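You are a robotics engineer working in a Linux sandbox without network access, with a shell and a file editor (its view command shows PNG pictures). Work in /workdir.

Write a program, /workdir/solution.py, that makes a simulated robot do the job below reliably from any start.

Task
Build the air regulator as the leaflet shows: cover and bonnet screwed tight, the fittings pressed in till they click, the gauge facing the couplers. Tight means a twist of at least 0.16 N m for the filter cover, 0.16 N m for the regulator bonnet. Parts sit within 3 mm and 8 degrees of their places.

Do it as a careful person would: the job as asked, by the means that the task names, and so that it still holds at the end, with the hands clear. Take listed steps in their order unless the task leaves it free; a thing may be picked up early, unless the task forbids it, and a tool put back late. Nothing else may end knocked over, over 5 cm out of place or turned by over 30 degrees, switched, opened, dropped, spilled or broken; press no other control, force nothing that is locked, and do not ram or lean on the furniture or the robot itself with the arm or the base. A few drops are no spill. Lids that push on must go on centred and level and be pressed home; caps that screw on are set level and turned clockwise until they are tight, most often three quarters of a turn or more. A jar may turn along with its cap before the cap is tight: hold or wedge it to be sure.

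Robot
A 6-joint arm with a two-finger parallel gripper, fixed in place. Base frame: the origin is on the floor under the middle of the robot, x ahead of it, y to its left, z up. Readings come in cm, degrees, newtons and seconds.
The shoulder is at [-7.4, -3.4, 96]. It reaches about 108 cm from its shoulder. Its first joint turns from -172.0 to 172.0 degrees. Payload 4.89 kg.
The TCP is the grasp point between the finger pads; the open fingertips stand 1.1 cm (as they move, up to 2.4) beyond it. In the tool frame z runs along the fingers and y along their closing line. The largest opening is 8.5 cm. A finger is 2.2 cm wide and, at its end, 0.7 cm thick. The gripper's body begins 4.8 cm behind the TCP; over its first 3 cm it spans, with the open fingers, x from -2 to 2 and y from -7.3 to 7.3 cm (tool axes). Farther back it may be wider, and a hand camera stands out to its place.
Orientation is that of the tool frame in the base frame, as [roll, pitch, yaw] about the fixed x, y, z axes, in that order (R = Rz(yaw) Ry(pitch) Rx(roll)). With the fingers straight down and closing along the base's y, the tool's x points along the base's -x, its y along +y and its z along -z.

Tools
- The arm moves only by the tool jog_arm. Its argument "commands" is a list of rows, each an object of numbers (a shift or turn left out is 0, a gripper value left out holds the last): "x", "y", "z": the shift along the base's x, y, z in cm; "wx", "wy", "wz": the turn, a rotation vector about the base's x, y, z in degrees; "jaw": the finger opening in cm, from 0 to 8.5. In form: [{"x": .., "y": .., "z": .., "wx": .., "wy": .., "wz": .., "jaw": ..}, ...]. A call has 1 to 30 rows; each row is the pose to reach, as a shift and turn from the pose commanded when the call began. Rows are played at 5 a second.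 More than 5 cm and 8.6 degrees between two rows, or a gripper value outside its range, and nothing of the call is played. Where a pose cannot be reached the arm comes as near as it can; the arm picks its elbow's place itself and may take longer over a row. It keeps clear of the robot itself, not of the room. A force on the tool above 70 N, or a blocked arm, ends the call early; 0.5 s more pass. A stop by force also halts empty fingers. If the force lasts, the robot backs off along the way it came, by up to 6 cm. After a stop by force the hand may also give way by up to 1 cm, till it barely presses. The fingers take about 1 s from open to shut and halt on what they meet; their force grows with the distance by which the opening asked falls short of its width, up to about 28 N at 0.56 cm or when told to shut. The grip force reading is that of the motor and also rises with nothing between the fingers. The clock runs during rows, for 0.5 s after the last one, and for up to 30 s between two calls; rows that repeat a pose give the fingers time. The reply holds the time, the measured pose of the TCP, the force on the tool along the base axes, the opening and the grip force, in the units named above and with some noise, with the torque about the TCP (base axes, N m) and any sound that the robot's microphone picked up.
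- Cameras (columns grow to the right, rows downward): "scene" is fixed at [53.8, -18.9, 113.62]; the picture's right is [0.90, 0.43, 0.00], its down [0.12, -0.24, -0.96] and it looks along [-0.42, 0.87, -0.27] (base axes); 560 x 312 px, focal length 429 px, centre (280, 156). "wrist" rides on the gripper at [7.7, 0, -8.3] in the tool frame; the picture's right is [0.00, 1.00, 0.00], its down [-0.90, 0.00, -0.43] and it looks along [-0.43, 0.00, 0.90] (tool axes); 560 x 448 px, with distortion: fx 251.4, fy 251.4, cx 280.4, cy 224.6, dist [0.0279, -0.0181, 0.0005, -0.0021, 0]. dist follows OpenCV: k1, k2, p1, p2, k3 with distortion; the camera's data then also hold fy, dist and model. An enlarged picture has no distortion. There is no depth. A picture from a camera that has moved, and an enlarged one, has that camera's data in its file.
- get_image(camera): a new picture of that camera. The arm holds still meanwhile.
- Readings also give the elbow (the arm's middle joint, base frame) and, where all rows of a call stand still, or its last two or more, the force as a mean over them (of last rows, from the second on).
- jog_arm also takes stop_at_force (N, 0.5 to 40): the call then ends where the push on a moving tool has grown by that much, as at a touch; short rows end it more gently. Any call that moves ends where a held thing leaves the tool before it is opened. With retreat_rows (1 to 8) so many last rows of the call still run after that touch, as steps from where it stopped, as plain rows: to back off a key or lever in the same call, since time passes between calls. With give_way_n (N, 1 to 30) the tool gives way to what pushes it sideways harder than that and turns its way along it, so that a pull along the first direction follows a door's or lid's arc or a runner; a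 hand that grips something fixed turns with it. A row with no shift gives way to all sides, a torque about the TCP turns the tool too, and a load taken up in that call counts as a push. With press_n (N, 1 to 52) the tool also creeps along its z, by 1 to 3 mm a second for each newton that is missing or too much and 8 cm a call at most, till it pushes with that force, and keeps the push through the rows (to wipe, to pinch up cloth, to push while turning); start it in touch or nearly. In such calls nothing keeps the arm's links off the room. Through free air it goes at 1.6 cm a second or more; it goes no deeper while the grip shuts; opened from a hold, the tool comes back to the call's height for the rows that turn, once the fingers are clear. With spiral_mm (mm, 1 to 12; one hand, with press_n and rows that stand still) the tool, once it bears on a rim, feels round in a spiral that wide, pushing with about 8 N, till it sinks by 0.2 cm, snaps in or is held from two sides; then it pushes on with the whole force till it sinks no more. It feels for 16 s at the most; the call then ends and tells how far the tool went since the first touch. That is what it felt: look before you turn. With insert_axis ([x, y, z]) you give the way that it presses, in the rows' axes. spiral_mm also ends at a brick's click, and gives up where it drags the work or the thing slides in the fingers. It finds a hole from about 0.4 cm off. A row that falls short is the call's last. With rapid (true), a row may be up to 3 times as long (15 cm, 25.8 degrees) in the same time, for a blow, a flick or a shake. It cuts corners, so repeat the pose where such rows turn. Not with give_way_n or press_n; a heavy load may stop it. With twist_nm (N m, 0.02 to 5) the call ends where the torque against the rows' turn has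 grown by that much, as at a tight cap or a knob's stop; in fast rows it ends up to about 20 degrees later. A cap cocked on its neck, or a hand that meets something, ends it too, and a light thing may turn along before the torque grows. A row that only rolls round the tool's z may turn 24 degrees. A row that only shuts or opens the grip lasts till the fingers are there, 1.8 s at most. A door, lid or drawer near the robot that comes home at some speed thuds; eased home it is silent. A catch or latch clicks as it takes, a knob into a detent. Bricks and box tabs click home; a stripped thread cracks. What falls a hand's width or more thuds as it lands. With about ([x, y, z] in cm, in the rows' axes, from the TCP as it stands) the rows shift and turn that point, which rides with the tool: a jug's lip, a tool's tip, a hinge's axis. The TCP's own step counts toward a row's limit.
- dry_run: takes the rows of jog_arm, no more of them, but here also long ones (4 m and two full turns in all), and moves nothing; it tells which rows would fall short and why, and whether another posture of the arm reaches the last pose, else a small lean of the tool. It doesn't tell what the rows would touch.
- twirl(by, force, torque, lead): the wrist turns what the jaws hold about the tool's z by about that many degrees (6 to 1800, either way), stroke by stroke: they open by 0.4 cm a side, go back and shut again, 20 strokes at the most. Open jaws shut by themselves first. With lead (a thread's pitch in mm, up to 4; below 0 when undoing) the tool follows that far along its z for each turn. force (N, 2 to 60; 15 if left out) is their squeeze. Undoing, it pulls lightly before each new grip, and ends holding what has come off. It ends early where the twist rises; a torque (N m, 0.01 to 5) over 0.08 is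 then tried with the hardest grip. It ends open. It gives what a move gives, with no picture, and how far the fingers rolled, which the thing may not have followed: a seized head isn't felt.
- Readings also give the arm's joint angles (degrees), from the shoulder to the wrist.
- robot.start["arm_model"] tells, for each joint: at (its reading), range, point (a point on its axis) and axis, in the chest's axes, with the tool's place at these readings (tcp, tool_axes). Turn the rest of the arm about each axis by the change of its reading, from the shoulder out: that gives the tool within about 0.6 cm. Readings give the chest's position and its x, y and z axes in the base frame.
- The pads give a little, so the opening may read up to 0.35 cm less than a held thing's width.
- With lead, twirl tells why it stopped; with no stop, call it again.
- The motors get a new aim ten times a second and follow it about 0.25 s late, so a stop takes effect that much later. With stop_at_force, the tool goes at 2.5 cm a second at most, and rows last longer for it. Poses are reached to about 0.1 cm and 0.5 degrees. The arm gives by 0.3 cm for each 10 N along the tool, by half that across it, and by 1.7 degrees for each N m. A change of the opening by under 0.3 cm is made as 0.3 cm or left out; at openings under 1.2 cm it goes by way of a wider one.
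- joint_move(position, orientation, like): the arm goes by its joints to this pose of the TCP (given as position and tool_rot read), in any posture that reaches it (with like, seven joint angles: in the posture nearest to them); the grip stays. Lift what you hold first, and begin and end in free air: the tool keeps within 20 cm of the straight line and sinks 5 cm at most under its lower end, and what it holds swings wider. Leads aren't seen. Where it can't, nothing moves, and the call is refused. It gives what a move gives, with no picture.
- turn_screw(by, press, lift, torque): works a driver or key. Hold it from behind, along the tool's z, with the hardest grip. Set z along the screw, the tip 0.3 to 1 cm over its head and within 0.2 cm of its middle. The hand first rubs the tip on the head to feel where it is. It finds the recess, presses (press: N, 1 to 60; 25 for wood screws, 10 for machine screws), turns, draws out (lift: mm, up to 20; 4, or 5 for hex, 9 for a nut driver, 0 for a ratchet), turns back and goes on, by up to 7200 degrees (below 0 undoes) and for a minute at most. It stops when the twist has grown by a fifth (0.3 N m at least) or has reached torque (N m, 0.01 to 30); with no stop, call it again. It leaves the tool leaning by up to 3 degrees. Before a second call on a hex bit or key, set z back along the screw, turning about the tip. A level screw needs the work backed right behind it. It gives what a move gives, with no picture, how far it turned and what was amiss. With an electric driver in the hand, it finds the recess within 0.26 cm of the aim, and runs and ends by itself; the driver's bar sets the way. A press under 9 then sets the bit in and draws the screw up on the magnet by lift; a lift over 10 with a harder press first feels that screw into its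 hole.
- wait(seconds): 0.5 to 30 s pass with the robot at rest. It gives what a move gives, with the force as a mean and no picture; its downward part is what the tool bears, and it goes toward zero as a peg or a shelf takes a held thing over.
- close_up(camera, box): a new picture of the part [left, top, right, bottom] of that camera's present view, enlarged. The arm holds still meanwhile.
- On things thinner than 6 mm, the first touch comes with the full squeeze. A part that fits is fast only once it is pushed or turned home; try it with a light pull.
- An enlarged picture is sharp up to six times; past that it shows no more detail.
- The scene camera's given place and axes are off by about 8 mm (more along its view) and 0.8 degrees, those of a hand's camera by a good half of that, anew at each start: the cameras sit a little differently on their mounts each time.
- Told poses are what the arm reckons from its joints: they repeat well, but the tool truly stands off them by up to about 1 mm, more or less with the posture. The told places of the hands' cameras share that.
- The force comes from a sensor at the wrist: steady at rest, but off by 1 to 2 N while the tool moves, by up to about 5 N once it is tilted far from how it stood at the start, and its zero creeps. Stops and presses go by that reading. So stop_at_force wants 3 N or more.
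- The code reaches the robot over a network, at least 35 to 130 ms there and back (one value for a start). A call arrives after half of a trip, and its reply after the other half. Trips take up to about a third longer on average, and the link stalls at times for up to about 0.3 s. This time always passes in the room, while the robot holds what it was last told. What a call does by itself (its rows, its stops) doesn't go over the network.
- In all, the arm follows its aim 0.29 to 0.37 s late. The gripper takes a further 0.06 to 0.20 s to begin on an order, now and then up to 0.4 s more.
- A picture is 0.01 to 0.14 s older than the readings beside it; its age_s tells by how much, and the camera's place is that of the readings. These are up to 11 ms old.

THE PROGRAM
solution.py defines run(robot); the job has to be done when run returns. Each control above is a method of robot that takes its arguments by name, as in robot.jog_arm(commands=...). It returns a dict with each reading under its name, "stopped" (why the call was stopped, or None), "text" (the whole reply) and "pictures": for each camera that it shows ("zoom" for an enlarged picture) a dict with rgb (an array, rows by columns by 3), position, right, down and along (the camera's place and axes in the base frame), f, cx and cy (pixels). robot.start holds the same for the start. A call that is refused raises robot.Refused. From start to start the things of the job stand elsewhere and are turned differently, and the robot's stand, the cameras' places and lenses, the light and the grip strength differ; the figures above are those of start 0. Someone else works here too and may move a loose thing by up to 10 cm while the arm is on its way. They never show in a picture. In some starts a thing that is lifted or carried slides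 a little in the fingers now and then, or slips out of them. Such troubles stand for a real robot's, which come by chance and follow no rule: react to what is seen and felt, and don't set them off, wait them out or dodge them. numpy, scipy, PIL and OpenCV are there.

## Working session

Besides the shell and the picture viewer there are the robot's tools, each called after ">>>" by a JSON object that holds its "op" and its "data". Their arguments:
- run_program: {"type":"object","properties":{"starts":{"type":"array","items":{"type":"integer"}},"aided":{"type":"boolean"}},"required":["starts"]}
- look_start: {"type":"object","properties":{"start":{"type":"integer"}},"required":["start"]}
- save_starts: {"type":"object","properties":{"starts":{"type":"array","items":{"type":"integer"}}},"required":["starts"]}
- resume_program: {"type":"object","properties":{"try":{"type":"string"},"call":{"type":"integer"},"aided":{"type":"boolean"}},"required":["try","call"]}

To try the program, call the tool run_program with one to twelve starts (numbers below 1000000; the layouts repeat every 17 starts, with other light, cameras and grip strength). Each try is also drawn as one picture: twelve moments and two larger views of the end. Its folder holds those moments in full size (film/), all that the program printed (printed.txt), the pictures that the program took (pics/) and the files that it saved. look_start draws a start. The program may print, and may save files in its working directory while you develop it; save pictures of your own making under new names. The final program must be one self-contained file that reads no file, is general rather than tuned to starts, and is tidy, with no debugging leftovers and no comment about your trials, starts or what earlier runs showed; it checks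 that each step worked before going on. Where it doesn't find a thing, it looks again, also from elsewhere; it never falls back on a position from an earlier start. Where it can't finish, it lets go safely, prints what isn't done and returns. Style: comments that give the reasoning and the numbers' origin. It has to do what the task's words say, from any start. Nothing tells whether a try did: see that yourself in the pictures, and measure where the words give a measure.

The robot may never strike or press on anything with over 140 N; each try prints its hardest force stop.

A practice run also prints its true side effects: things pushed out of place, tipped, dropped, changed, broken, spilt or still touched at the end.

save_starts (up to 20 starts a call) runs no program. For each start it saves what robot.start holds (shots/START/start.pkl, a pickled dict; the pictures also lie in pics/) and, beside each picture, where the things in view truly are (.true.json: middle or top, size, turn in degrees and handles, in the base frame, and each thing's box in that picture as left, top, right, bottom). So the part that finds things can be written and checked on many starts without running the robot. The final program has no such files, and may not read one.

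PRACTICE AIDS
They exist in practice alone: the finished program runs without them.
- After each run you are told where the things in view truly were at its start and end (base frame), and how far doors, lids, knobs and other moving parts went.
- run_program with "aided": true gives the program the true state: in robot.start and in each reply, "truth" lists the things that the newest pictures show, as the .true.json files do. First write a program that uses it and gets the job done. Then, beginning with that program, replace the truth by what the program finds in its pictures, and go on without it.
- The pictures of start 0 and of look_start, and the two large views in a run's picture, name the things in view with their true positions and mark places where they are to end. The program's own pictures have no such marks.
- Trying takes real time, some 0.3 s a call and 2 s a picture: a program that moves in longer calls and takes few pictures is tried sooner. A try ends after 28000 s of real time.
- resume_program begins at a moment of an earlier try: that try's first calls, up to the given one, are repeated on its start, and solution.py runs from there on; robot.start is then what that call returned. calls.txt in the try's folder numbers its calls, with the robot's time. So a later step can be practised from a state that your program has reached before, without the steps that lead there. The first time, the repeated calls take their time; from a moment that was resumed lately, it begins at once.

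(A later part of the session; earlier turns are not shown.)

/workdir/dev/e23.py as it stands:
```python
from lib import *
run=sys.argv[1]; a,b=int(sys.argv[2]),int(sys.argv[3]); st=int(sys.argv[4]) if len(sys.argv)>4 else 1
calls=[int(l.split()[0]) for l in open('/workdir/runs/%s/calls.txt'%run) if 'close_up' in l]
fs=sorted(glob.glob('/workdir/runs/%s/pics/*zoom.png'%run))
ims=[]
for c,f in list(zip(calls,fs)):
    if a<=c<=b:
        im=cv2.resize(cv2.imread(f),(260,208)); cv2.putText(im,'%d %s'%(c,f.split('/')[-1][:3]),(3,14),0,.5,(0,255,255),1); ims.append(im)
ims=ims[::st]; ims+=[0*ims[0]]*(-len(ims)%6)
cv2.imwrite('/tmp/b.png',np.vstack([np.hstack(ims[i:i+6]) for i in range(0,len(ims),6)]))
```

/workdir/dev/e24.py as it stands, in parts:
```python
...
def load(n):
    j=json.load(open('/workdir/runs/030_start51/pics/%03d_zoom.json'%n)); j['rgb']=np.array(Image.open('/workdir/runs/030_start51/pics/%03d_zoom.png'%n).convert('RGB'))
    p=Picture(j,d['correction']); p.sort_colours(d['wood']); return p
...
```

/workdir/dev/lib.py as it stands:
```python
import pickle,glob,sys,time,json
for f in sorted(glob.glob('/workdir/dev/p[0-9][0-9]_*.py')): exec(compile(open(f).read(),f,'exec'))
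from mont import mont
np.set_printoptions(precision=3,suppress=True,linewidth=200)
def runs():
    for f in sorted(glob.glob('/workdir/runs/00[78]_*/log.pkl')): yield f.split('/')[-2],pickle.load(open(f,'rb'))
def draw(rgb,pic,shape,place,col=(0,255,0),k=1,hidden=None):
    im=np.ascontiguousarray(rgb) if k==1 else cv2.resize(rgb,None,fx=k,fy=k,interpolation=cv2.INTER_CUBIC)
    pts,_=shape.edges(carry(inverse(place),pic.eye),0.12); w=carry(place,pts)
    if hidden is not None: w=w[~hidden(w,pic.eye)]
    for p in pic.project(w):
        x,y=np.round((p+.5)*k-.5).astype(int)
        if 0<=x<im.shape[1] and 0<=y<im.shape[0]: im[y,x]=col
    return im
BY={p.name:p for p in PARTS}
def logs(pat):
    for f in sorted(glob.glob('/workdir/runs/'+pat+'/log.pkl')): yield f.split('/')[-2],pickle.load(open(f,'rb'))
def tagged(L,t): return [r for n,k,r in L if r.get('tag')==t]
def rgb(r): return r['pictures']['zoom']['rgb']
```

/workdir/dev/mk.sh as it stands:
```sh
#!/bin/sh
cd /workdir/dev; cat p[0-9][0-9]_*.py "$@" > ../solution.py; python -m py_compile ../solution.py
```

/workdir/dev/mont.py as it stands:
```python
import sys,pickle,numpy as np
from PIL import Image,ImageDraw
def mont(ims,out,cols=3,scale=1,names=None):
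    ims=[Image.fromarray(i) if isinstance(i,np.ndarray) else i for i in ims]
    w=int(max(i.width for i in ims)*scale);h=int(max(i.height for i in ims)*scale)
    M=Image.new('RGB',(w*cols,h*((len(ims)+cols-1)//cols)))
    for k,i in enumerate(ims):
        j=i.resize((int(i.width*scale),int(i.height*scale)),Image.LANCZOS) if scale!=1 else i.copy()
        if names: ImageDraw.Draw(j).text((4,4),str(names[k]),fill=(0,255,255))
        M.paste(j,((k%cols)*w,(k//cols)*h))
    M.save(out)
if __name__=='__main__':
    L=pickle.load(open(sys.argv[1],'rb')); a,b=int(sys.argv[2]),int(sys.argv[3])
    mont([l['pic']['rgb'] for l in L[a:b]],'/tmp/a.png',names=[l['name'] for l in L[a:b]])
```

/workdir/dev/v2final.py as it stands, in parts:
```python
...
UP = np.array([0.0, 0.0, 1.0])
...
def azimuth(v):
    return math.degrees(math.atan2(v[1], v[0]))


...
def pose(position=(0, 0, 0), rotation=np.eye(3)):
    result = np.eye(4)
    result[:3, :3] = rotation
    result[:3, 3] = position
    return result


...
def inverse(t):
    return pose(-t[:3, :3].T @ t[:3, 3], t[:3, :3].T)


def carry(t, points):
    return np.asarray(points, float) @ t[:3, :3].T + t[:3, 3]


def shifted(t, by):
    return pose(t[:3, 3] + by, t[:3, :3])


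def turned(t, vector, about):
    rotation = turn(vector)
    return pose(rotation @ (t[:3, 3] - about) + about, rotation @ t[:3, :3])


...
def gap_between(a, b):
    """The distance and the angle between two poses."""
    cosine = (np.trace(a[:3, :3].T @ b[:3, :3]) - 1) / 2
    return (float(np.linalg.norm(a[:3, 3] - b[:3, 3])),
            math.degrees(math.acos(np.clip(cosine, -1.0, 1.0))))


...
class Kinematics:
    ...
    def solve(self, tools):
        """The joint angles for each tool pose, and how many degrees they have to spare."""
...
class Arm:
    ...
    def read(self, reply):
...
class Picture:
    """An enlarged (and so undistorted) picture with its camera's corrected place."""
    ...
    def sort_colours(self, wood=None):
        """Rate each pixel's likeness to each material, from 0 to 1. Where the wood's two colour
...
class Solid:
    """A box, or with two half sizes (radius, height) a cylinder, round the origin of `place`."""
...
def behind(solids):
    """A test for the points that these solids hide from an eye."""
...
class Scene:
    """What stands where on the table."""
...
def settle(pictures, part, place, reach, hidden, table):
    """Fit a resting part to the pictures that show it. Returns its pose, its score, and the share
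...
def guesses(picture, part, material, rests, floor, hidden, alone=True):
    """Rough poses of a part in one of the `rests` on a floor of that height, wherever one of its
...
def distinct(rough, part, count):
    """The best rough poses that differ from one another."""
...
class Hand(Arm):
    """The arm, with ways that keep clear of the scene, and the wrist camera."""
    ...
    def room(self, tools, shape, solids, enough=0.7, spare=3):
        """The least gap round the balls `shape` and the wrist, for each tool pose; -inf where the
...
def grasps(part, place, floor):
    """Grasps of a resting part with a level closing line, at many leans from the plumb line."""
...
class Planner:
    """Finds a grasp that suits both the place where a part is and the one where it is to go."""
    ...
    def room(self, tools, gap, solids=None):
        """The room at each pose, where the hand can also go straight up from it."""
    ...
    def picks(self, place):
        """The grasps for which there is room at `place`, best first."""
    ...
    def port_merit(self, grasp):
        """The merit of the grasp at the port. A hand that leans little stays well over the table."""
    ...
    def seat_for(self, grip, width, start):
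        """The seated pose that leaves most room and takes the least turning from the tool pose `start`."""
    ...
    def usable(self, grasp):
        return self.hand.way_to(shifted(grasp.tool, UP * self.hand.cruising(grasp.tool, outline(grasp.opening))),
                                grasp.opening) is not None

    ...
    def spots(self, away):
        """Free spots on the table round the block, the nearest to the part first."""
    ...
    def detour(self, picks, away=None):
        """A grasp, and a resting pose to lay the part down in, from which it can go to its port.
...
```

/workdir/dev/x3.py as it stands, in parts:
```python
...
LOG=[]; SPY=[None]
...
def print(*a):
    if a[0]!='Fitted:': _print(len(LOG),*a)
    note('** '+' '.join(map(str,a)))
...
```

View /workdir/runs/035_start62/film.png

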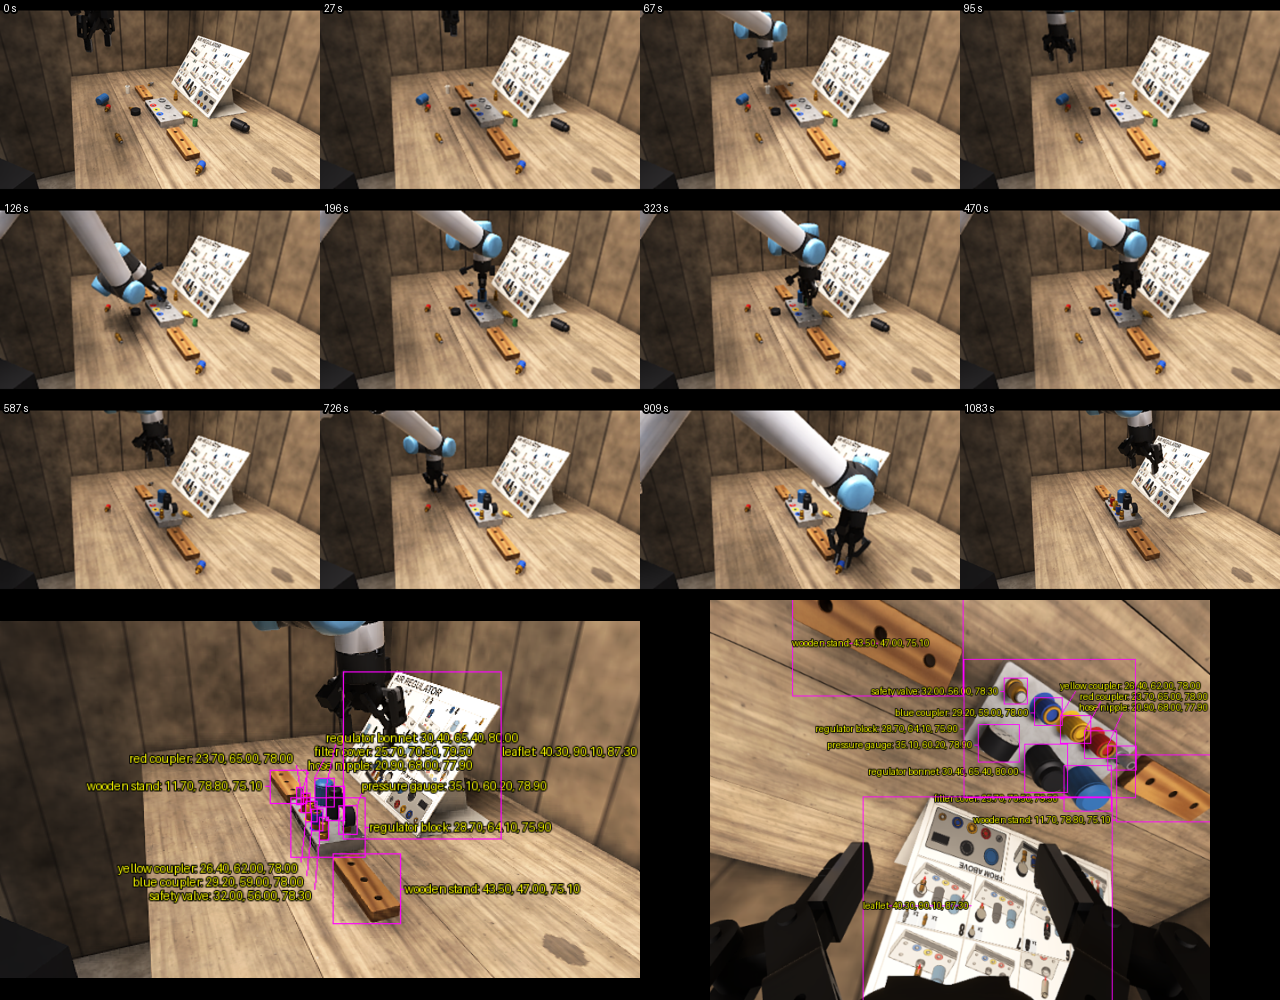

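View /workdir/runs/035_start66/film.png

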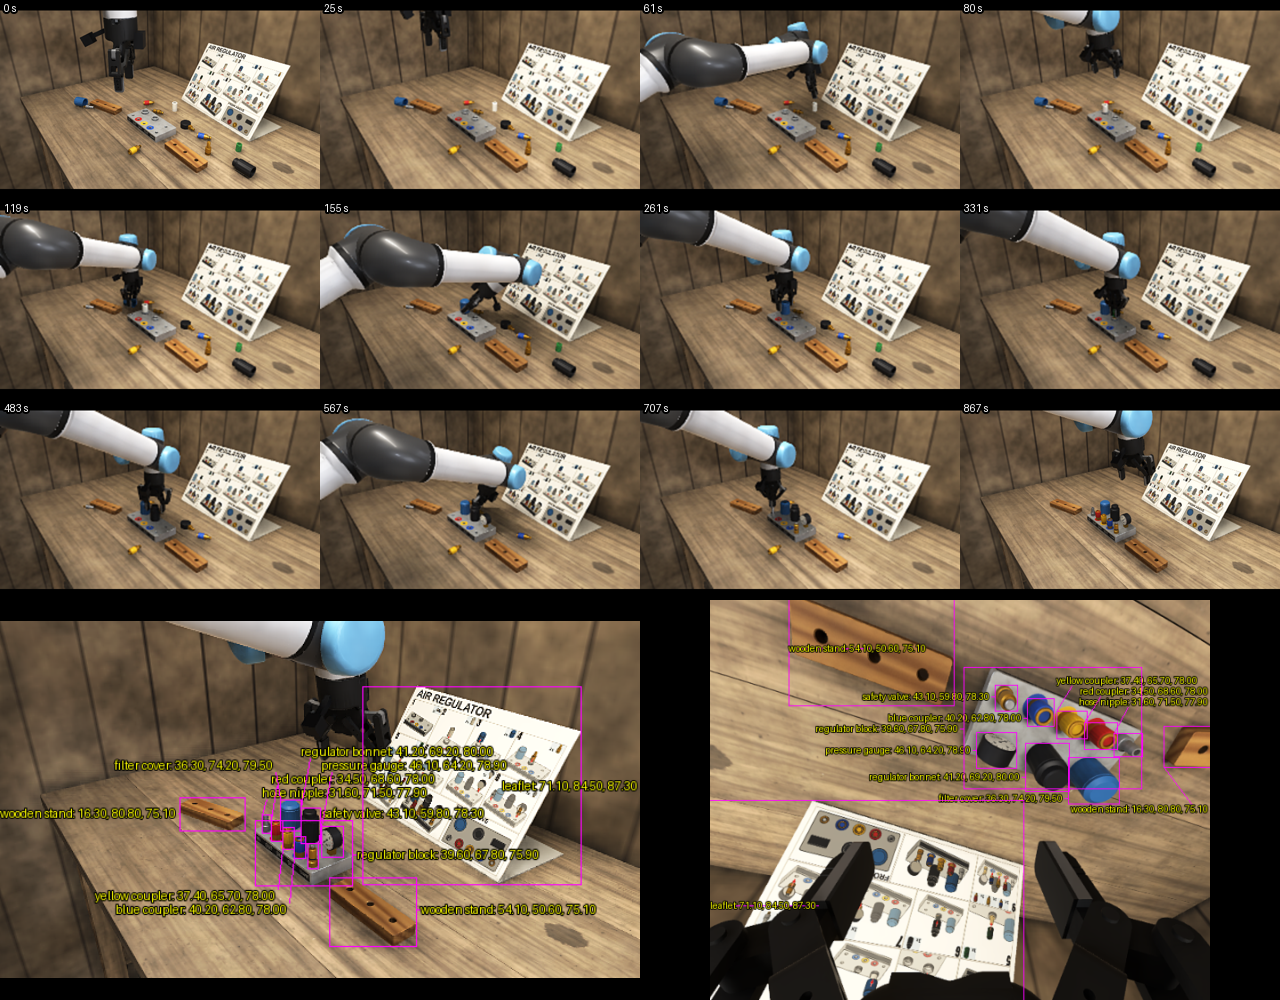

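```bash
cd /workdir/dev; awk '$2>600 && $2<900' ../runs/035_start62/calls.txt | sed -n '1p;$p'; a=$(awk '$2>620{print $1; exit}' ../runs/035_start62/calls.txt); b=$(awk '$2>880{print $1; exit}' ../runs/035_start62/calls.txt); echo $a $b; python e23.py 035_start62 $a $b; awk -v a=$a -v b=$b '$1>=a && $1<=b {printf "%s:%s%s ", $1,$2,($4=="close_up"?"c":"")}' ../runs/035_start62/calls.txt
```

```text
219 603.1 s jog_arm
355 897.6 s close_up
230 346
230:623.5 231:625.1 232:626.5 233:627.6 234:629.4 235:629.5c 236:631.7 237:631.8c 238:641.2 239:641.4c 240:642.6 241:646.2 242:648.1 243:648.2c 244:649.9 245:654.5 246:656.4 247:657.8 248:658.8 249:664.7 250:664.8c 251:666.7 252:666.9c 253:676.3 254:676.4c 255:677.5 256:681.2 257:683.0 258:683.1c 259:684.9 260:689.5 261:691.1 262:692.6 263:693.6 264:699.4 265:699.6c 266:701.5 267:701.7c 268:711.2 269:711.4c 270:712.5 271:715.9 272:717.7 273:717.9c 274:719.6 275:724.2 276:725.8 277:727.2 278:728.2 279:734.1 280:734.3c 281:736.2 282:736.3c 283:745.3 284:745.4c 285:746.5 286:750.1 287:752.0 288:752.1c 289:753.8 290:758.4 291:760.1 292:761.5 293:762.5 294:768.4 295:768.6c 296:770.5 297:770.6c 298:779.5 299:779.7c 300:780.9 301:784.3 302:786.3 303:786.5c 304:788.1 305:792.7 306:794.4 307:795.8 308:796.9 309:802.7 310:802.9c 311:805.0 312:805.2c 313:814.5 314:814.6c 315:815.7 316:819.3 317:821.1 318:821.3c 319:823.0 320:827.6 321:829.4 322:830.8 323:831.9 324:837.7 325:837.8c 326:839.7 327:839.9c 328:847.9 329:848.1c 330:849.2 331:852.8 332:854.8 333:855.0c 334:861.9 335:863.5 336:863.7c 337:863.9c 338:865.0 339:869.0 340:870.8 341:872.5 342:874.4 343:875.7 344:879.7 345:879.8c 346:881.9 
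```

View /tmp/b.png

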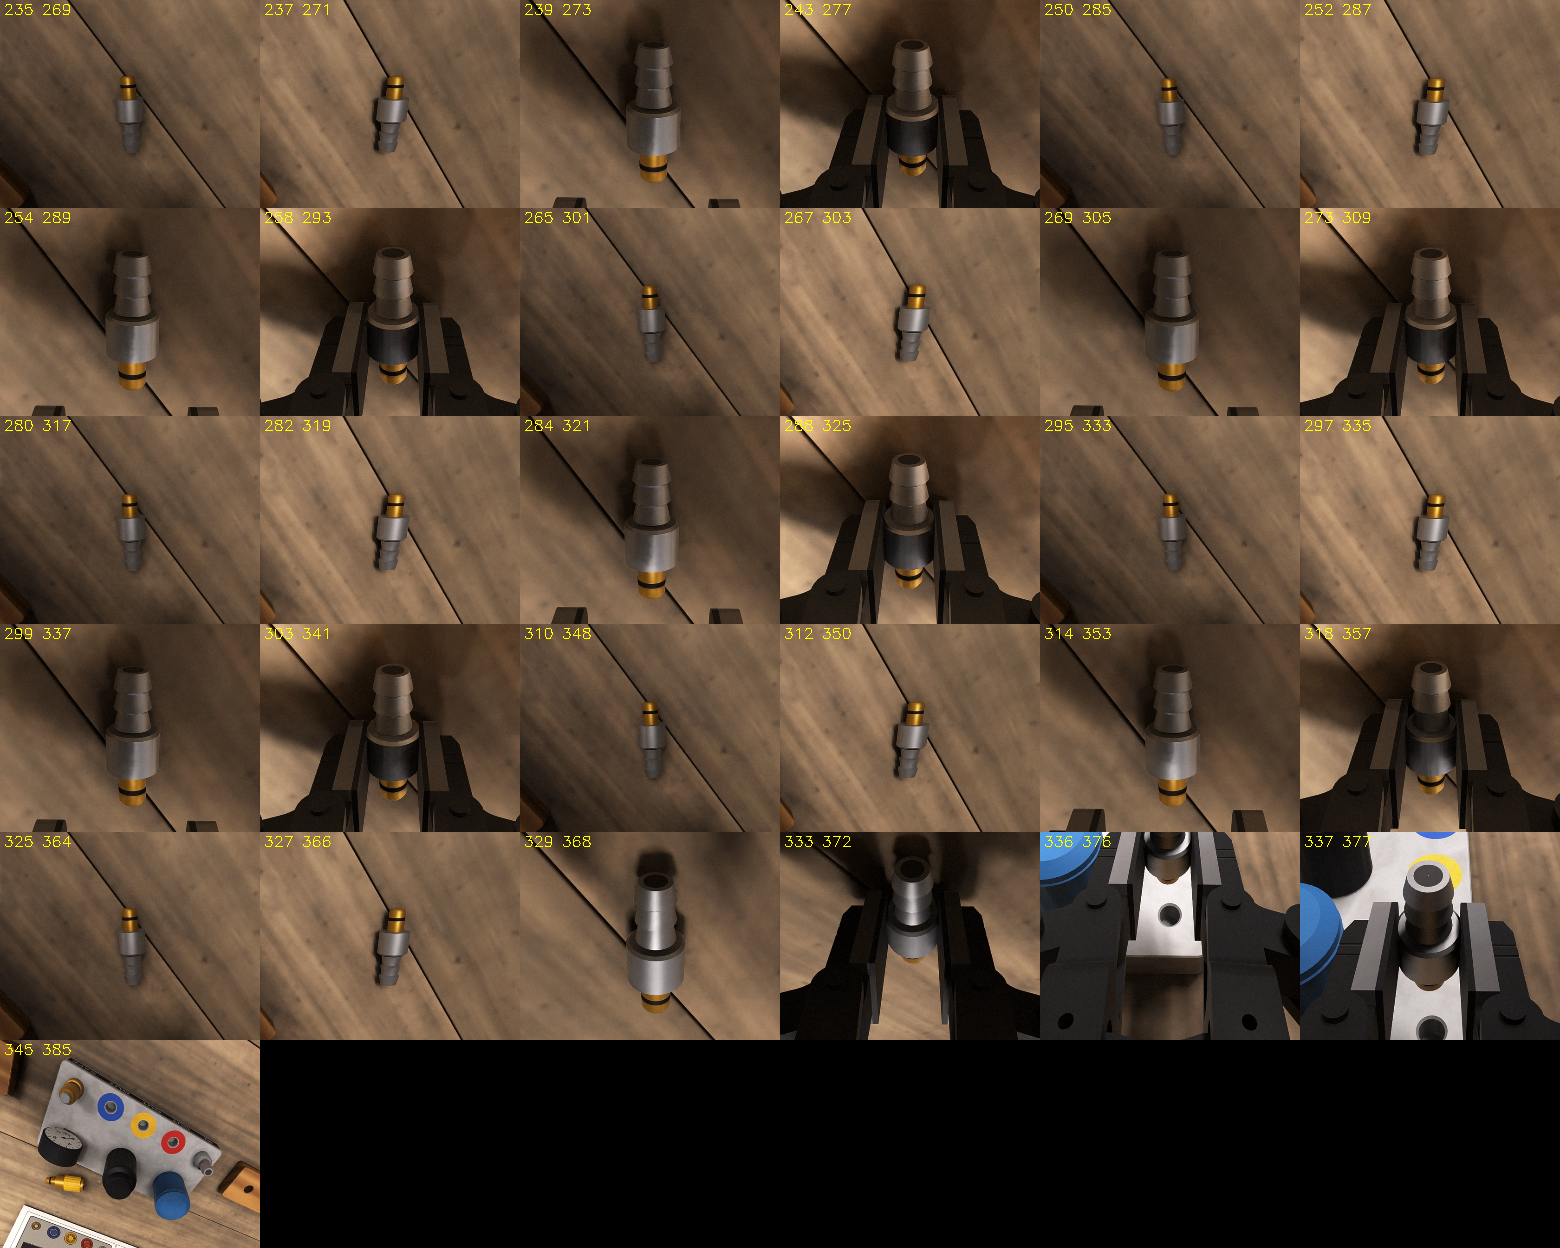

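```bash
cd /workdir/dev; cat lib.py; echo ----; cat rs.py; echo ----; cat ed.py; echo ----; cat final.py; echo; ls -la scenes.pkl; grep -l scenes.pkl *.py; cat ../runs/035_start62/pics/269_zoom.json; cat ../runs/035_start62/pics/277_zoom.json
```

```text
import pickle,glob,sys,time,json
for f in sorted(glob.glob('/workdir/dev/p[0-9][0-9]_*.py')): exec(compile(open(f).read(),f,'exec'))
from mont import mont
np.set_printoptions(precision=3,suppress=True,linewidth=200)
def runs():
    for f in sorted(glob.glob('/workdir/runs/00[78]_*/log.pkl')): yield f.split('/')[-2],pickle.load(open(f,'rb'))
def draw(rgb,pic,shape,place,col=(0,255,0),k=1,hidden=None):
    im=np.ascontiguousarray(rgb) if k==1 else cv2.resize(rgb,None,fx=k,fy=k,interpolation=cv2.INTER_CUBIC)
    pts,_=shape.edges(carry(inverse(place),pic.eye),0.12); w=carry(place,pts)
    if hidden is not None: w=w[~hidden(w,pic.eye)]
    for p in pic.project(w):
        x,y=np.round((p+.5)*k-.5).astype(int)
        if 0<=x<im.shape[1] and 0<=y<im.shape[0]: im[y,x]=col
    return im
BY={p.name:p for p in PARTS}
def logs(pat):
    for f in sorted(glob.glob('/workdir/runs/'+pat+'/log.pkl')): yield f.split('/')[-2],pickle.load(open(f,'rb'))
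def tagged(L,t): return [r for n,k,r in L if r.get('tag')==t]
def rgb(r): return r['pictures']['zoom']['rgb']
----
# rs.py TRY NFITTED BODYFILE : solution that resumes in a try with the first N parts fitted
import sys,pickle,base64,zlib,subprocess,numpy as np
D=pickle.load(open('/workdir/runs/%s/log2.pkl'%sys.argv[1],'rb')); st=dict(D['start']); st.pop('truth',None)
w=dict(st['pictures']['wrist']); w['rgb']=np.zeros(w['rgb'].shape,np.uint8); st['pictures']={'wrist':w}
blob=base64.b64encode(zlib.compress(pickle.dumps(dict(start=st,correction=D['correction'],wood=D['wood'],block=D['block']))))
open('/tmp/rs_tail.py','w').write('''
import base64,zlib
def _run(robot):
    D=pickle.loads(zlib.decompress(base64.b64decode(%r))); now=robot.start; robot.start=D['start']
    hand=Hand(robot); hand.read(now if 'tool_rot' in now else robot.wait(seconds=0.5)); hand.aim=hand.tool; hand.jaw=hand.gap
    hand.correction,hand.wood=D['correction'],D['wood']; lookout=Lookout(hand); scene=lookout.scene=hand.scene=Scene(D['block'])
    scene.surroundings=[Solid(scene.block @ pose((0, 40, 0)), (90, 22, 26))]
    for p in PARTS[:%s]: scene.places[p]=scene.port(p.port,p.seat); scene.fitted.add(p)
    lookout.survey(); fitter=Fitter(hand,lookout)
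%s
'''%(blob,sys.argv[2],''.join('    '+l for l in open(sys.argv[3]))))
subprocess.run(['./mk.sh','x3.py','/tmp/rs_tail.py'])
----
def sub(f,old,new,count=1):
    s=open(f).read()
    if old not in s: return print('MISSING',f,old[:70])
    open(f,'w').write(s.replace(old,new,count))
def between(f,a,b,new):
    s=open(f).read()
    if a not in s or (b and b not in s[s.index(a):]): return print('MISSING',f,a[:50],b)
    i=s.index(a); j=s.index(b,i) if b else len(s); open(f,'w').write(s[:i]+new+s[j:])
----
import ast,glob,re,collections
src=''.join(open(f).read()+('\n' if not open(f).read().endswith('\n') else '') for f in sorted(glob.glob('/workdir/dev/p[0-9][0-9]_*.py')))
tree=ast.parse(src); drop=set()
for n in ast.walk(tree):
    if isinstance(n,ast.Expr) and isinstance(n.value,ast.Call) and getattr(n.value.func,'id','')=='note':
        drop|=set(range(n.lineno,n.end_lineno+1))
out='\n'.join(l for i,l in enumerate(src.split('\n'),1) if i not in drop)
out=re.sub(r'\n+(# -{70,}\n# [^-])',r'\n\n\n\1',out).rstrip('\n')+'\n'
open('/workdir/solution.py','w').write(out)
tree=ast.parse(out)
assert 'note(' not in out
for i,l in enumerate(out.split('\n'),1):
    if len(l)>120: print('long',i,len(l),l.strip()[:60])
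# unused locals, arguments, globals and attributes
for fn in ast.walk(tree):
    if isinstance(fn,ast.FunctionDef):
        loads={n.id for n in ast.walk(fn) if isinstance(n,ast.Name) and isinstance(n.ctx,ast.Load)}
        stores={n.id for n in ast.walk(fn) if isinstance(n,ast.Name) and isinstance(n.ctx,ast.Store)}|{a.arg for a in fn.args.args}
        for s in stores-loads-{'_','self'}: print('unused local',fn.name,s)
loads=collections.Counter([n.id for n in ast.walk(tree) if isinstance(n,ast.Name) and isinstance(n.ctx,ast.Load)]+[n.attr for n in ast.walk(tree) if isinstance(n,ast.Attribute) and isinstance(n.ctx,ast.Load)])
defs={n.name for n in ast.walk(tree) if isinstance(n,(ast.FunctionDef,ast.ClassDef))}|{n.attr for n in ast.walk(tree) if isinstance(n,ast.Attribute) and isinstance(n.ctx,ast.Store)}|{n.id for n in ast.walk(tree) if isinstance(n,ast.Name) and isinstance(n.ctx,ast.Store)}
print('never read:',sorted(d for d in defs if not loads[d] and not d.startswith('_')))
import builtins
names=defs|{a.arg for n in ast.walk(tree) if isinstance(n,ast.arguments) for a in n.args+n.kwonlyargs+[x for x in (n.vararg,n.kwarg) if x]}|{(a.asname or a.name) for n in ast.walk(tree) if isinstance(n,(ast.Import,ast.ImportFrom)) for a in n.names}|set(dir(builtins))|{n.name for n in ast.walk(tree) if isinstance(n,ast.ExceptHandler)}
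print('undefined:',{n.id for n in ast.walk(tree) if isinstance(n,ast.Name)}-names)
print(out.count('\n'),'lines')

-rw-r--r-- 1 agent agent 11562982 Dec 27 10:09 scenes.pkl
e11.py
e12.py
v7.py
{"position": [-1.96, 70.94, 101.53], "right": [-0.9941, -0.1082, 0.0009], "down": [-0.0975, 0.8995, 0.426], "along": [-0.047, 0.4233, -0.9048], "f": 826.2, "cx": 292.0, "cy": 453.3, "age_s": 0.033}{"position": [-3.61, 82.9, 84.92], "right": [0.9857, 0.1685, 0.0003], "down": [0.1522, -0.8912, 0.4272], "along": [0.0723, -0.421, -0.9042], "f": 740.0, "cx": 303.7, "cy": 113.4, "age_s": 0.047}
```

```bash
cd /workdir/dev; cat > x7.py <<'EOF'


_direct=Planner.direct; STATES=[]
def direct(self,picks):
    h=self.hand; s=self.scene; r=_direct(self,picks)
    STATES.append(dict(call=len(LOG),part=self.part.name,aim=h.aim,gap=h.gap,jaw=h.jaw,stops=list(h.stops),block=s.block,table=s.table,
        surroundings=[(x.back,x.half) for x in s.surroundings],places={p.name:t for p,t in s.places.items()},fitted=[p.name for p in s.fitted],score=r[0]))
    pickle.dump(dict(states=STATES,start=h.robot.start),open('states.pkl','wb'))
    return r
Planner.direct=direct
EOF
./mk.sh x3.py x7.py
```

```text
(no output)
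```

>>> {"op": "run_program", "data": {"starts": [62], "aided": true}}

```text
start 62: the program ran to its end; ended at 956 s after 408 calls; force stops 0; side effects: none; picture: runs/036_start62/film.png
truly, at the start (base frame, cm): filter element middle [3.5, 77.1, 76.0], turned 85.0 degrees; valve plunger middle [28.8, 79.9, 76.5], turned 136.0 degrees; coil spring middle [44.0, 60.9, 75.5], turned 55.0 degrees; hose nipple middle [9.3, 91.8, 74.9], turned 84.0 degrees; red coupler middle [5.7, 56.7, 75.1], turned 22.0 degrees; yellow coupler middle [39.4, 66.5, 75.1], turned -28.0 degrees; blue coupler middle [52.3, 37.6, 75.1], turned -96.0 degrees; safety valve middle [22.6, 40.3, 74.9], turned -36.0 degrees; pressure gauge middle [17.1, 60.1, 75.1], turned 65.0 degrees; filter cover middle [-0.8, 61.7, 76.1], turned -179.0 degrees; regulator bonnet middle [60.4, 65.4, 75.9], turned -27.0 degrees; regulator block middle [29.0, 64.3, 75.9], turned -45.0 degrees; wooden stand middle [43.5, 47.0, 75.1], turned -45.0 degrees
truly, at the end (base frame, cm): hose nipple middle [20.8, 68.0, 77.9], turned 109.0 degrees; red coupler middle [23.6, 65.0, 78.0], turned 172.0 degrees; yellow coupler middle [26.3, 61.9, 78.0], turned -103.0 degrees; blue coupler middle [29.0, 58.8, 78.0], turned -153.0 degrees; safety valve middle [31.8, 55.8, 78.3], turned -49.0 degrees; pressure gauge middle [35.0, 60.0, 78.9], turned -48.0 degrees; filter cover middle [25.7, 70.4, 79.5], turned -11.0 degrees; regulator bonnet middle [30.3, 65.2, 80.0], turned -15.0 degrees; wooden stand middle [43.5, 47.0, 75.1], turned -45.0 degrees; regulator block middle [28.6, 64.0, 75.9], turned -48.0 degrees; leaflet middle [40.3, 90.1, 87.3], turned -47.0 degrees; wooden stand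 middle [11.7, 78.8, 75.1], turned -45.0 degrees
317 Trouble: the fingers missed the yellow coupler
332 Trouble: the yellow coupler slipped out of the fingers
347 Trouble: the yellow coupler slipped out of the fingers
408 The regulator is built.
cpu 90 calls 408
```

```bash
cd /workdir; cp dev/v2final.py solution.py; grep -E "plan|detour|\*\*" runs/036_start62/notes.txt | cut -c1-170
```

```text
 30    58 plan part=filter element picks=1685 score=3.37 lean=0 bite=2.28 place=@[3.56, 77.18, 74.06] z[0.0, 0.0, 1.0]
 48    90 ** Fitted: filter element 
 52    97 plan part=filter cover picks=473 score=3.13 lean=-45 bite=3.06 place=@[-0.87, 64.38, 76.16] z[0.02, -1.0, 0.0]
 80   247 ** Fitted: filter cover 
 84   253 plan part=valve plunger picks=982 score=3.05 lean=0 bite=1.55 place=@[28.89, 79.93, 74.06] z[0.0, 0.0, 1.0]
101   286 ** Fitted: valve plunger 
105   290 plan part=coil spring picks=1288 score=3.39 lean=0 bite=2.76 place=@[44.14, 60.91, 74.06] z[0.0, 0.0, 1.0]
122   320 ** Fitted: coil spring 
126   325 plan part=regulator bonnet picks=335 score=3.14 lean=30 bite=2.26 place=@[57.56, 66.92, 75.96] z[0.89, -0.45, 0.0]
158   475 ** Fitted: regulator bonnet 
162   480 plan part=pressure gauge picks=440 score=2.86 lean=25 bite=1.76 place=@[13.96, 61.6, 75.16] z[0.91, -0.42, 0.0]
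191   543 ** Fitted: pressure gauge 
195   548 plan part=safety valve picks=164 score=2.69 lean=-20 bite=1.85 place=@[20.3, 42.09, 75.16] z[0.81, -0.58, -0.06]
222   604 ** Fitted: safety valve 
226   610 plan part=hose nipple picks=34 score=-inf lean=None bite=None place=@[9.15, 89.38, 75.01] z[0.1, 0.99, 0.0]
226   610 detour score=2.42 width=1.90 lean=-10
241   636 plan part=hose nipple picks=192 score=2.37 lean=-20 bite=1.16 place=@[-2.6, 73.82, 75.01] z[-0.18, 0.98, 0.0]
264   687 ** Fitted: hose nipple 
268   694 plan part=blue coupler picks=320 score=2.91 lean=25 bite=2.20 place=@[52.08, 35.05, 75.16] z[0.11, 0.99, 0.0]
290   736 ** Fitted: blue coupler 
295   741 plan part=yellow coupler picks=230 score=-inf lean=None bite=None place=@[41.76, 65.35, 75.16] z[-0.89, 0.46, 0.0]
295   741 detour score=2.99 width=2.20 lean=10
310   778 plan part=yellow coupler picks=353 score=3.11 lean=30 bite=2.20 place=@[51.37, 56.64, 75.29] z[-0.76, 0.64, 0.0]
317   794 ** Trouble: the fingers missed the yellow coupler 
325   806 plan part=yellow coupler picks=352 score=2.97 lean=30 bite=1.94 place=@[53.49, 50.98, 75.16] z[-0.5, 0.86, 0.0]
332   823 ** Trouble: the yellow coupler slipped out of the fingers 
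340   834 plan part=yellow coupler picks=278 score=2.94 lean=25 bite=2.20 place=@[30.51, 43.51, 75.16] z[0.34, 0.94, 0.0]
347   847 ** Trouble: the yellow coupler slipped out of the fingers 
355   858 plan part=yellow coupler picks=287 score=2.94 lean=25 bite=2.20 place=@[29.02, 42.71, 75.16] z[0.4, 0.91, 0.0]
377   899 ** Fitted: yellow coupler 
381   904 plan part=red coupler picks=376 score=2.63 lean=55 bite=1.76 place=@[6.72, 54.33, 75.16] z[-0.38, 0.93, 0.0]
403   951 ** Fitted: red coupler 
408   956 ** The regulator is built. 
```

```bash
cd /workdir/dev; cmp ../solution.py v2final.py && echo final-in-place; cat > st.py <<'EOF'
from lib import *
def note(*a,**k): pass
class R:
    Refused=Exception
    def __init__(s,start): s.start=start
def build(D,S):
    hand=Hand(R(D['start'])); sc=hand.scene=Scene(S['block']); sc.table=S['table']
    sc.surroundings=[Solid(inverse(b),h) for b,h in S['surroundings']]
    sc.places={BY[n]:t for n,t in S['places'].items()}; sc.fitted={BY[n] for n in S['fitted']}
    hand.aim=hand.tool=S['aim']; hand.gap=S['gap']; hand.jaw=S['jaw']; hand.stops=list(S['stops'])
    return hand,BY[S['part']]
EOF
cat > e27.py <<'EOF'
exec(open('st.py').read())
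D=pickle.load(open('../runs/036_start62/states.pkl','rb'))
S=[s for s in D['states'] if s['part']=='hose nipple'][1]
hand,part=build(D,S); sc=hand.scene; p0=sc.places[part]
print('middle',carry(p0,part.middle),'block frame',carry(inverse(sc.block)@p0,part.middle))
for x in sc.surroundings: print((inverse(sc.block)@inverse(x.back))[:3,3],x.half)
rng=np.random.default_rng(0)
for k in range(14):
    place=shifted(turned(p0,UP*rng.uniform(-6,6),carry(p0,part.middle)),np.r_[rng.uniform(-.6,.6,2),0]) if k else p0
    sc.places[part]=place; pl=Planner(hand,part); picks=pl.picks(place); score,g=pl.direct(picks)
    ok=[g for g in picks if pl.port_merit(g)>-np.inf]
    why=(len(ok),sum(pl.usable(g) for g in ok[:12]),sum(pl.seat_for(g.grip,g.width,g.tool) is not None for g in ok[:12]))
    b,f,goal=pl.detour(picks)
    print(k,len(picks),'%.2f'%score,g and g.lean,why,'detour %.2f'%b,None if goal is None else np.round(gap_between(goal@pose(part.middle),place@pose(part.middle)),1))
EOF
time python e27.py
```

```text
final-in-place
middle [-3.042 76.284 75.013] block frame [-30.224 -15.52   -1.85 ]
[22.541 -0.129 -1.7  ] [8.1 2.6 1.1]
[-22.392  -2.825  -1.7  ] [8.1 2.6 1.1]
[-11.538  25.652   6.924] [21.6   4.   17.15]
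[-13.044  55.692  -2.8  ] [100.  20. 100.]
[73.857  4.922  0.   ] [ 20. 100.   8.]
[-67.897  -3.431   0.   ] [ 20. 100. 100.]
0 192 2.37 -20 (3, 2, 3) detour 2.42 [0.6 0.1]
1 192 2.37 -20 (3, 2, 3) detour 2.42 [1.1 1.7]
2 148 -inf None (0, 0, 0) detour 2.42 [0.4 5.7]
3 192 2.37 -20 (3, 2, 3) detour 2.42 [0.3 1.4]
4 198 2.37 -20 (3, 2, 3) detour 2.42 [0.8 5.3]
5 184 2.09 -20 (2, 1, 2) detour 2.42 [1.1 4.4]
6 185 2.37 -20 (2, 2, 2) detour 2.42 [0.2 3.8]
7 192 2.37 -20 (3, 2, 3) detour 2.42 [1.  2.3]
8 175 -inf None (0, 0, 0) detour 2.42 [0.3 4.4]
9 188 2.37 -20 (2, 2, 2) detour 2.42 [0.8 1.5]
10 194 2.37 -20 (2, 2, 2) detour 2.42 [0.3 5.9]
11 194 2.37 -20 (3, 2, 3) detour 2.42 [0.9 2.3]
12 194 2.37 -20 (3, 2, 3) detour 2.42 [0.6 2.7]
13 192 2.37 -20 (3, 2, 3) detour 2.42 [0.3 0.1]
real	0m39.159s
user	0m38.224s
sys	0m0.847s
```

```bash
cd /workdir/dev; cat > e28.py <<'EOF'
exec(open('st.py').read())
D=pickle.load(open('../runs/036_start62/states.pkl','rb'))
S=[s for s in D['states'] if s['part']=='hose nipple'][1]
hand,part=build(D,S); sc=hand.scene; p0=sc.places[part]
pl=Planner(hand,part); picks=pl.picks(p0)
ok=[g for g in picks if pl.port_merit(g)>-np.inf]
for g in ok:
    print('lean',g.lean,'bite',g.bite,'score',g.score,'port',pl.port_merit(g),'usable',pl.usable(g))
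    for yaw in (-10,-5,0,5,10,20):
        t=turned(g.tool,UP*yaw,carry(p0,part.middle))
        q,sp=hand.kinematics.solve([shifted(t,UP*h) for h in (0,2,5,9)])
        print('  ',yaw,q[0].round(),sp.round(1),pl.room([t],g.opening))
sec=sorted(((g.score+pl.port_merit(g),g.lean,round(g.bite,2)) for g in grasps(part,part.rests[0],0.0)),reverse=True)[:12]; print(sec)
print(np.round(carry(inverse(sc.block),pl.spots(None))[:,:2]))
# the poses at which it lay in the unaided try
for n in (269,285,301,317,333,348,364):
    j=json.load(open('../runs/035_start62/pics/%d_zoom.json'%n)); j['rgb']=cv2.imread('../runs/035_start62/pics/%d_zoom.png'%n)[...,::-1]
    p=Picture(j); p.sort_colours(); none=behind([])
    c=distinct(guesses(p,part,'steel',part.rests,sc.table,none),part,5)
    pl_,s,q=max((settle([p],part,x,0.5,none,sc.table) for x in c),key=lambda r:r[1])
    print(n,carry(pl_,part.middle),round(azimuth(pl_[:3,2]),1),round(s,2))
print('aided',carry(p0,part.middle),azimuth(p0[:3,2]))
EOF
time python e28.py
```

```text
lean -20 bite 1.4500000000000002 score 1.8159589166230996 port 0.2717097812211669 usable True
   -10 [ 87.  63.  45.  88.  91. 177.] [-2.2 -2.2 -2.2 -2.2] [-inf]
   -5 [ 88.  63.  44.  88.  93. 173.] [2. 2. 2. 2.] [-inf]
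   0 [ 88.  63.  45.  88.  94. 169.] [6.3 6.3 6.3 6.3] [0.7]
   5 [ 89.  63.  45.  89.  96. 164.] [10.5 10.5 10.5 10.5] [0.7]
   10 [ 89.  63.  46.  90.  97. 160.] [14.8 14.8 14.8 14.2] [0.7]
   20 [ 90.  62.  47.  92. 100. 152.] [17.7 17.3 16.6 15.3] [0.7]
lean -20 bite 1.1600000000000001 score 1.6694111542787022 port 0.7035106799274513 usable True
   -10 [ 87.  64.  43.  87.  91. 177.] [-2.2 -2.2 -2.2 -2.2] [-inf]
   -5 [ 88.  64.  43.  87.  93. 173.] [2. 2. 2. 2.] [-inf]
   0 [ 88.  64.  43.  88.  94. 169.] [6.2 6.2 6.2 6.2] [0.7]
   5 [ 89.  64.  44.  88.  96. 165.] [10.5 10.5 10.5 10.5] [0.7]
   10 [ 89.  64.  44.  89.  97. 160.] [14.7 14.7 14.7 13.6] [0.7]
   20 [ 90.  63.  46.  92. 100. 152.] [17.2 16.8 16.1 14.7] [0.439]
lean -25 bite 1.1600000000000001 score 1.4376596185553399 port 0.6341587045234076 usable False
   -10 [ 87.  68.  35.  78.  91. 177.] [-2.3 -2.3 -2.3 -2.3] [-inf]
   -5 [ 88.  68.  34.  78.  93. 173.] [1.6 1.6 1.6 1.6] [-inf]
   0 [ 88.  68.  35.  78.  95. 169.] [5.6 5.6 5.6 5.6] [0.356]
   5 [ 89.  68.  35.  79.  97. 165.] [9.6 9.6 9.6 8.2] [-0.159]
   10 [ 90.  68.  36.  80.  98. 161.] [12.1 11.6 10.7  8.8] [-0.602]
   20 [ 91.  66.  39.  83. 102. 153.] [13.5 13.1 12.2 10.6] [-1.256]
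[(np.float64(1.2595106799274514), -20, np.float64(1.16)), (np.float64(1.1766587045234078), -25, np.float64(1.16)), (np.float64(0.9727097812211669), -20, np.float64(1.45)), (np.float64(-inf), 60, np.float64(1.45)), (np.float64(-inf), 60, np.float64(1.45)), (np.float64(-inf), 60, np.float64(1.33)), (np.float64(-inf), 60, np.float64(1.28)), (np.float64(-inf), 60, np.float64(1.28)), (np.float64(-inf), 60, np.float64(1.22)), (np.float64(-inf), 60, np.float64(0.9)), (np.float64(-inf), 60, np.float64(0.9)), (np.float64(-inf), 60, np.float64(0.9))]
[[-30. -15.]
 [-21. -15.]
 [  0. -15.]
 [-12. -12.]
 [  9. -15.]
 [-30.   6.]
 [-21.   9.]
 [ 18. -15.]
 [ 18.  12.]
 [ 27. -15.]
 [ 27.  12.]]
269 [-2.166 76.163 75.013] 99.2 0.8
285 [-2.203 76.245 75.013] 99.2 0.79
301 [-2.42  76.109 75.013] 99.3 0.8
317 [-2.242 76.223 75.013] 99.1 0.81
333 [-2.363 76.219 75.013] 99.0 0.8
348 [-2.336 76.286 75.013] 99.3 0.8
364 [-2.289 76.118 75.013] 99.2 0.8
aided [-3.042 76.284 75.013] 100.08611059190427
real	0m3.138s
user	0m3.956s
sys	0m0.179s
```

```bash
cd /workdir/dev; cat e11.py; echo ---; cat e12.py; echo ---; cat v7.py | head -40; nproc
```

```text
from lib import *
out={}
class R: pass
for name,L in logs('01[34]_*'):
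    I=L[0][2]
    if 'T' not in I: continue
    B=I['block2']; S=Scene(B); T=I['T']; t0=time.time()
    wood=Picture(tagged(L,'over')[-1]['pictures']['zoom']).sort_colours(); P=[]
    for r in tagged(L,'survey'):
        p=Picture(r['pictures']['zoom'],I['correction']); p.sort_colours(wood); P.append(p)
    M=TableMap(P,B); st=M.stands(); S.surroundings=st+M.leaflet()+[Solid(B@pose((-68,0,0)),(20,100,100)),Solid(B@pose((74,0,0)),(20,100,8))]
    t1=time.time(); take_stock(S,P,[])
    print(name,'%.1f %.1f'%(t1-t0,time.time()-t1),[(inverse(s.back)[:2,3].round(2).tolist(),round(azimuth(inverse(s.back)[:3,0]),1)) for s in st])
    print('    ',[(p.name[:3],round(math.dist(carry(S.places[p],p.middle),T[p.name]['centre']),2),round(angle_between(S.places[p][:3,2],UP))) if p in S.places else (p.name,None) for p in PARTS])
    out[name]=(I['start'],B,[(inverse(s.back),s.half) for s in S.surroundings],{p.name:v for p,v in S.places.items()})
pickle.dump(out,open('scenes.pkl','wb'))
---
from lib import *
class R:
    def __init__(s,st): s.start=st
D=pickle.load(open('scenes.pkl','rb'))
for name in sorted(D)[int(sys.argv[1]):int(sys.argv[2])]:
    start,B,sur,pl=D[name]
    H=Hand(R(start)); S=H.scene=Scene(B); S.surroundings=[Solid(*x) for x in sur]; S.places={BY[k]:v for k,v in pl.items()}
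    print(name)
    for part in PARTS:
        t0=time.time(); c=carry(S.places[part],part.middle)
        H.aim=H.view(carry(B,(0,0,0)),30,azimuth(c)+180,10)
        P=Planner(H,part); pk=P.picks(S.places[part]); sc,g=P.direct(pk); t1=time.time()
        s='  %-17s picks %4d'%(part.name,len(pk))
        if g: s+=' direct %.2f lean %3d bite %.1f play %.2f port %.2f'%(sc,g.lean,g.bite,(g.opening-g.width)/2,P.port_merit(g))
        if sc<2.2 and pk:
            s2,g2,goal=P.detour(pk); s+=' | detour %.2f'%s2
            if g2: s+=' first %.2f lean %d to %s up %.0f'%(g2.score,g2.lean,carry(inverse(B)@goal,part.middle)[:2].round(),goal[2,2])
        if sc<2.6: print(s,'(%.1f %.1f)'%(t1-t0,time.time()-t1))
        S.places[part]=S.port(part.port,part.seat); S.fitted.add(part)
---
from lib import *
D=pickle.load(open('scenes.pkl','rb')); ims=[]
for nm,pn in(('014_start10','safety valve'),('014_start13','hose nipple'),('014_start15','hose nipple'),('014_start6','red coupler'),('014_start11','yellow coupler'),('014_start15','safety valve')):
    name,L=next(logs(nm)); I=L[0][2]; part=BY[pn]; P=D[nm][3][pn]; c=carry(P,part.middle)
    r=min(tagged(L,'survey'),key=lambda r:np.linalg.norm((np.array(r['pictures']['zoom']['position'])-c)[:2])+100*(not Picture(r['pictures']['zoom'],I['correction']).shows(Picture(r['pictures']['zoom'],I['correction']).project(c),30)))
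    p=Picture(r['pictures']['zoom'],I['correction']); g=np.arange(-7,7,1/30); X,Y=np.meshgrid(g,-g); B=I['block2']
    W=c+X[...,None]*B[:3,0]+Y[...,None]*B[:3,1]
    ims.append(cv2.remap(rgb(r),p.project(W).astype(np.float32),None,cv2.INTER_CUBIC))
    pts=carry(P,part.points); sol=[Solid(*x) for x in D[nm][2]]
    print(nm,pn,'gap to fixed %.2f'%min(s.distance(pts).min() for s in sol),'others',sorted((round(min(s.distance(pts).min() for s in solids_of(BY[k],v)),2),k) for k,v in D[nm][3].items() if k!=pn)[:2])
mont(ims,'/tmp/a.png',cols=3)
2
```

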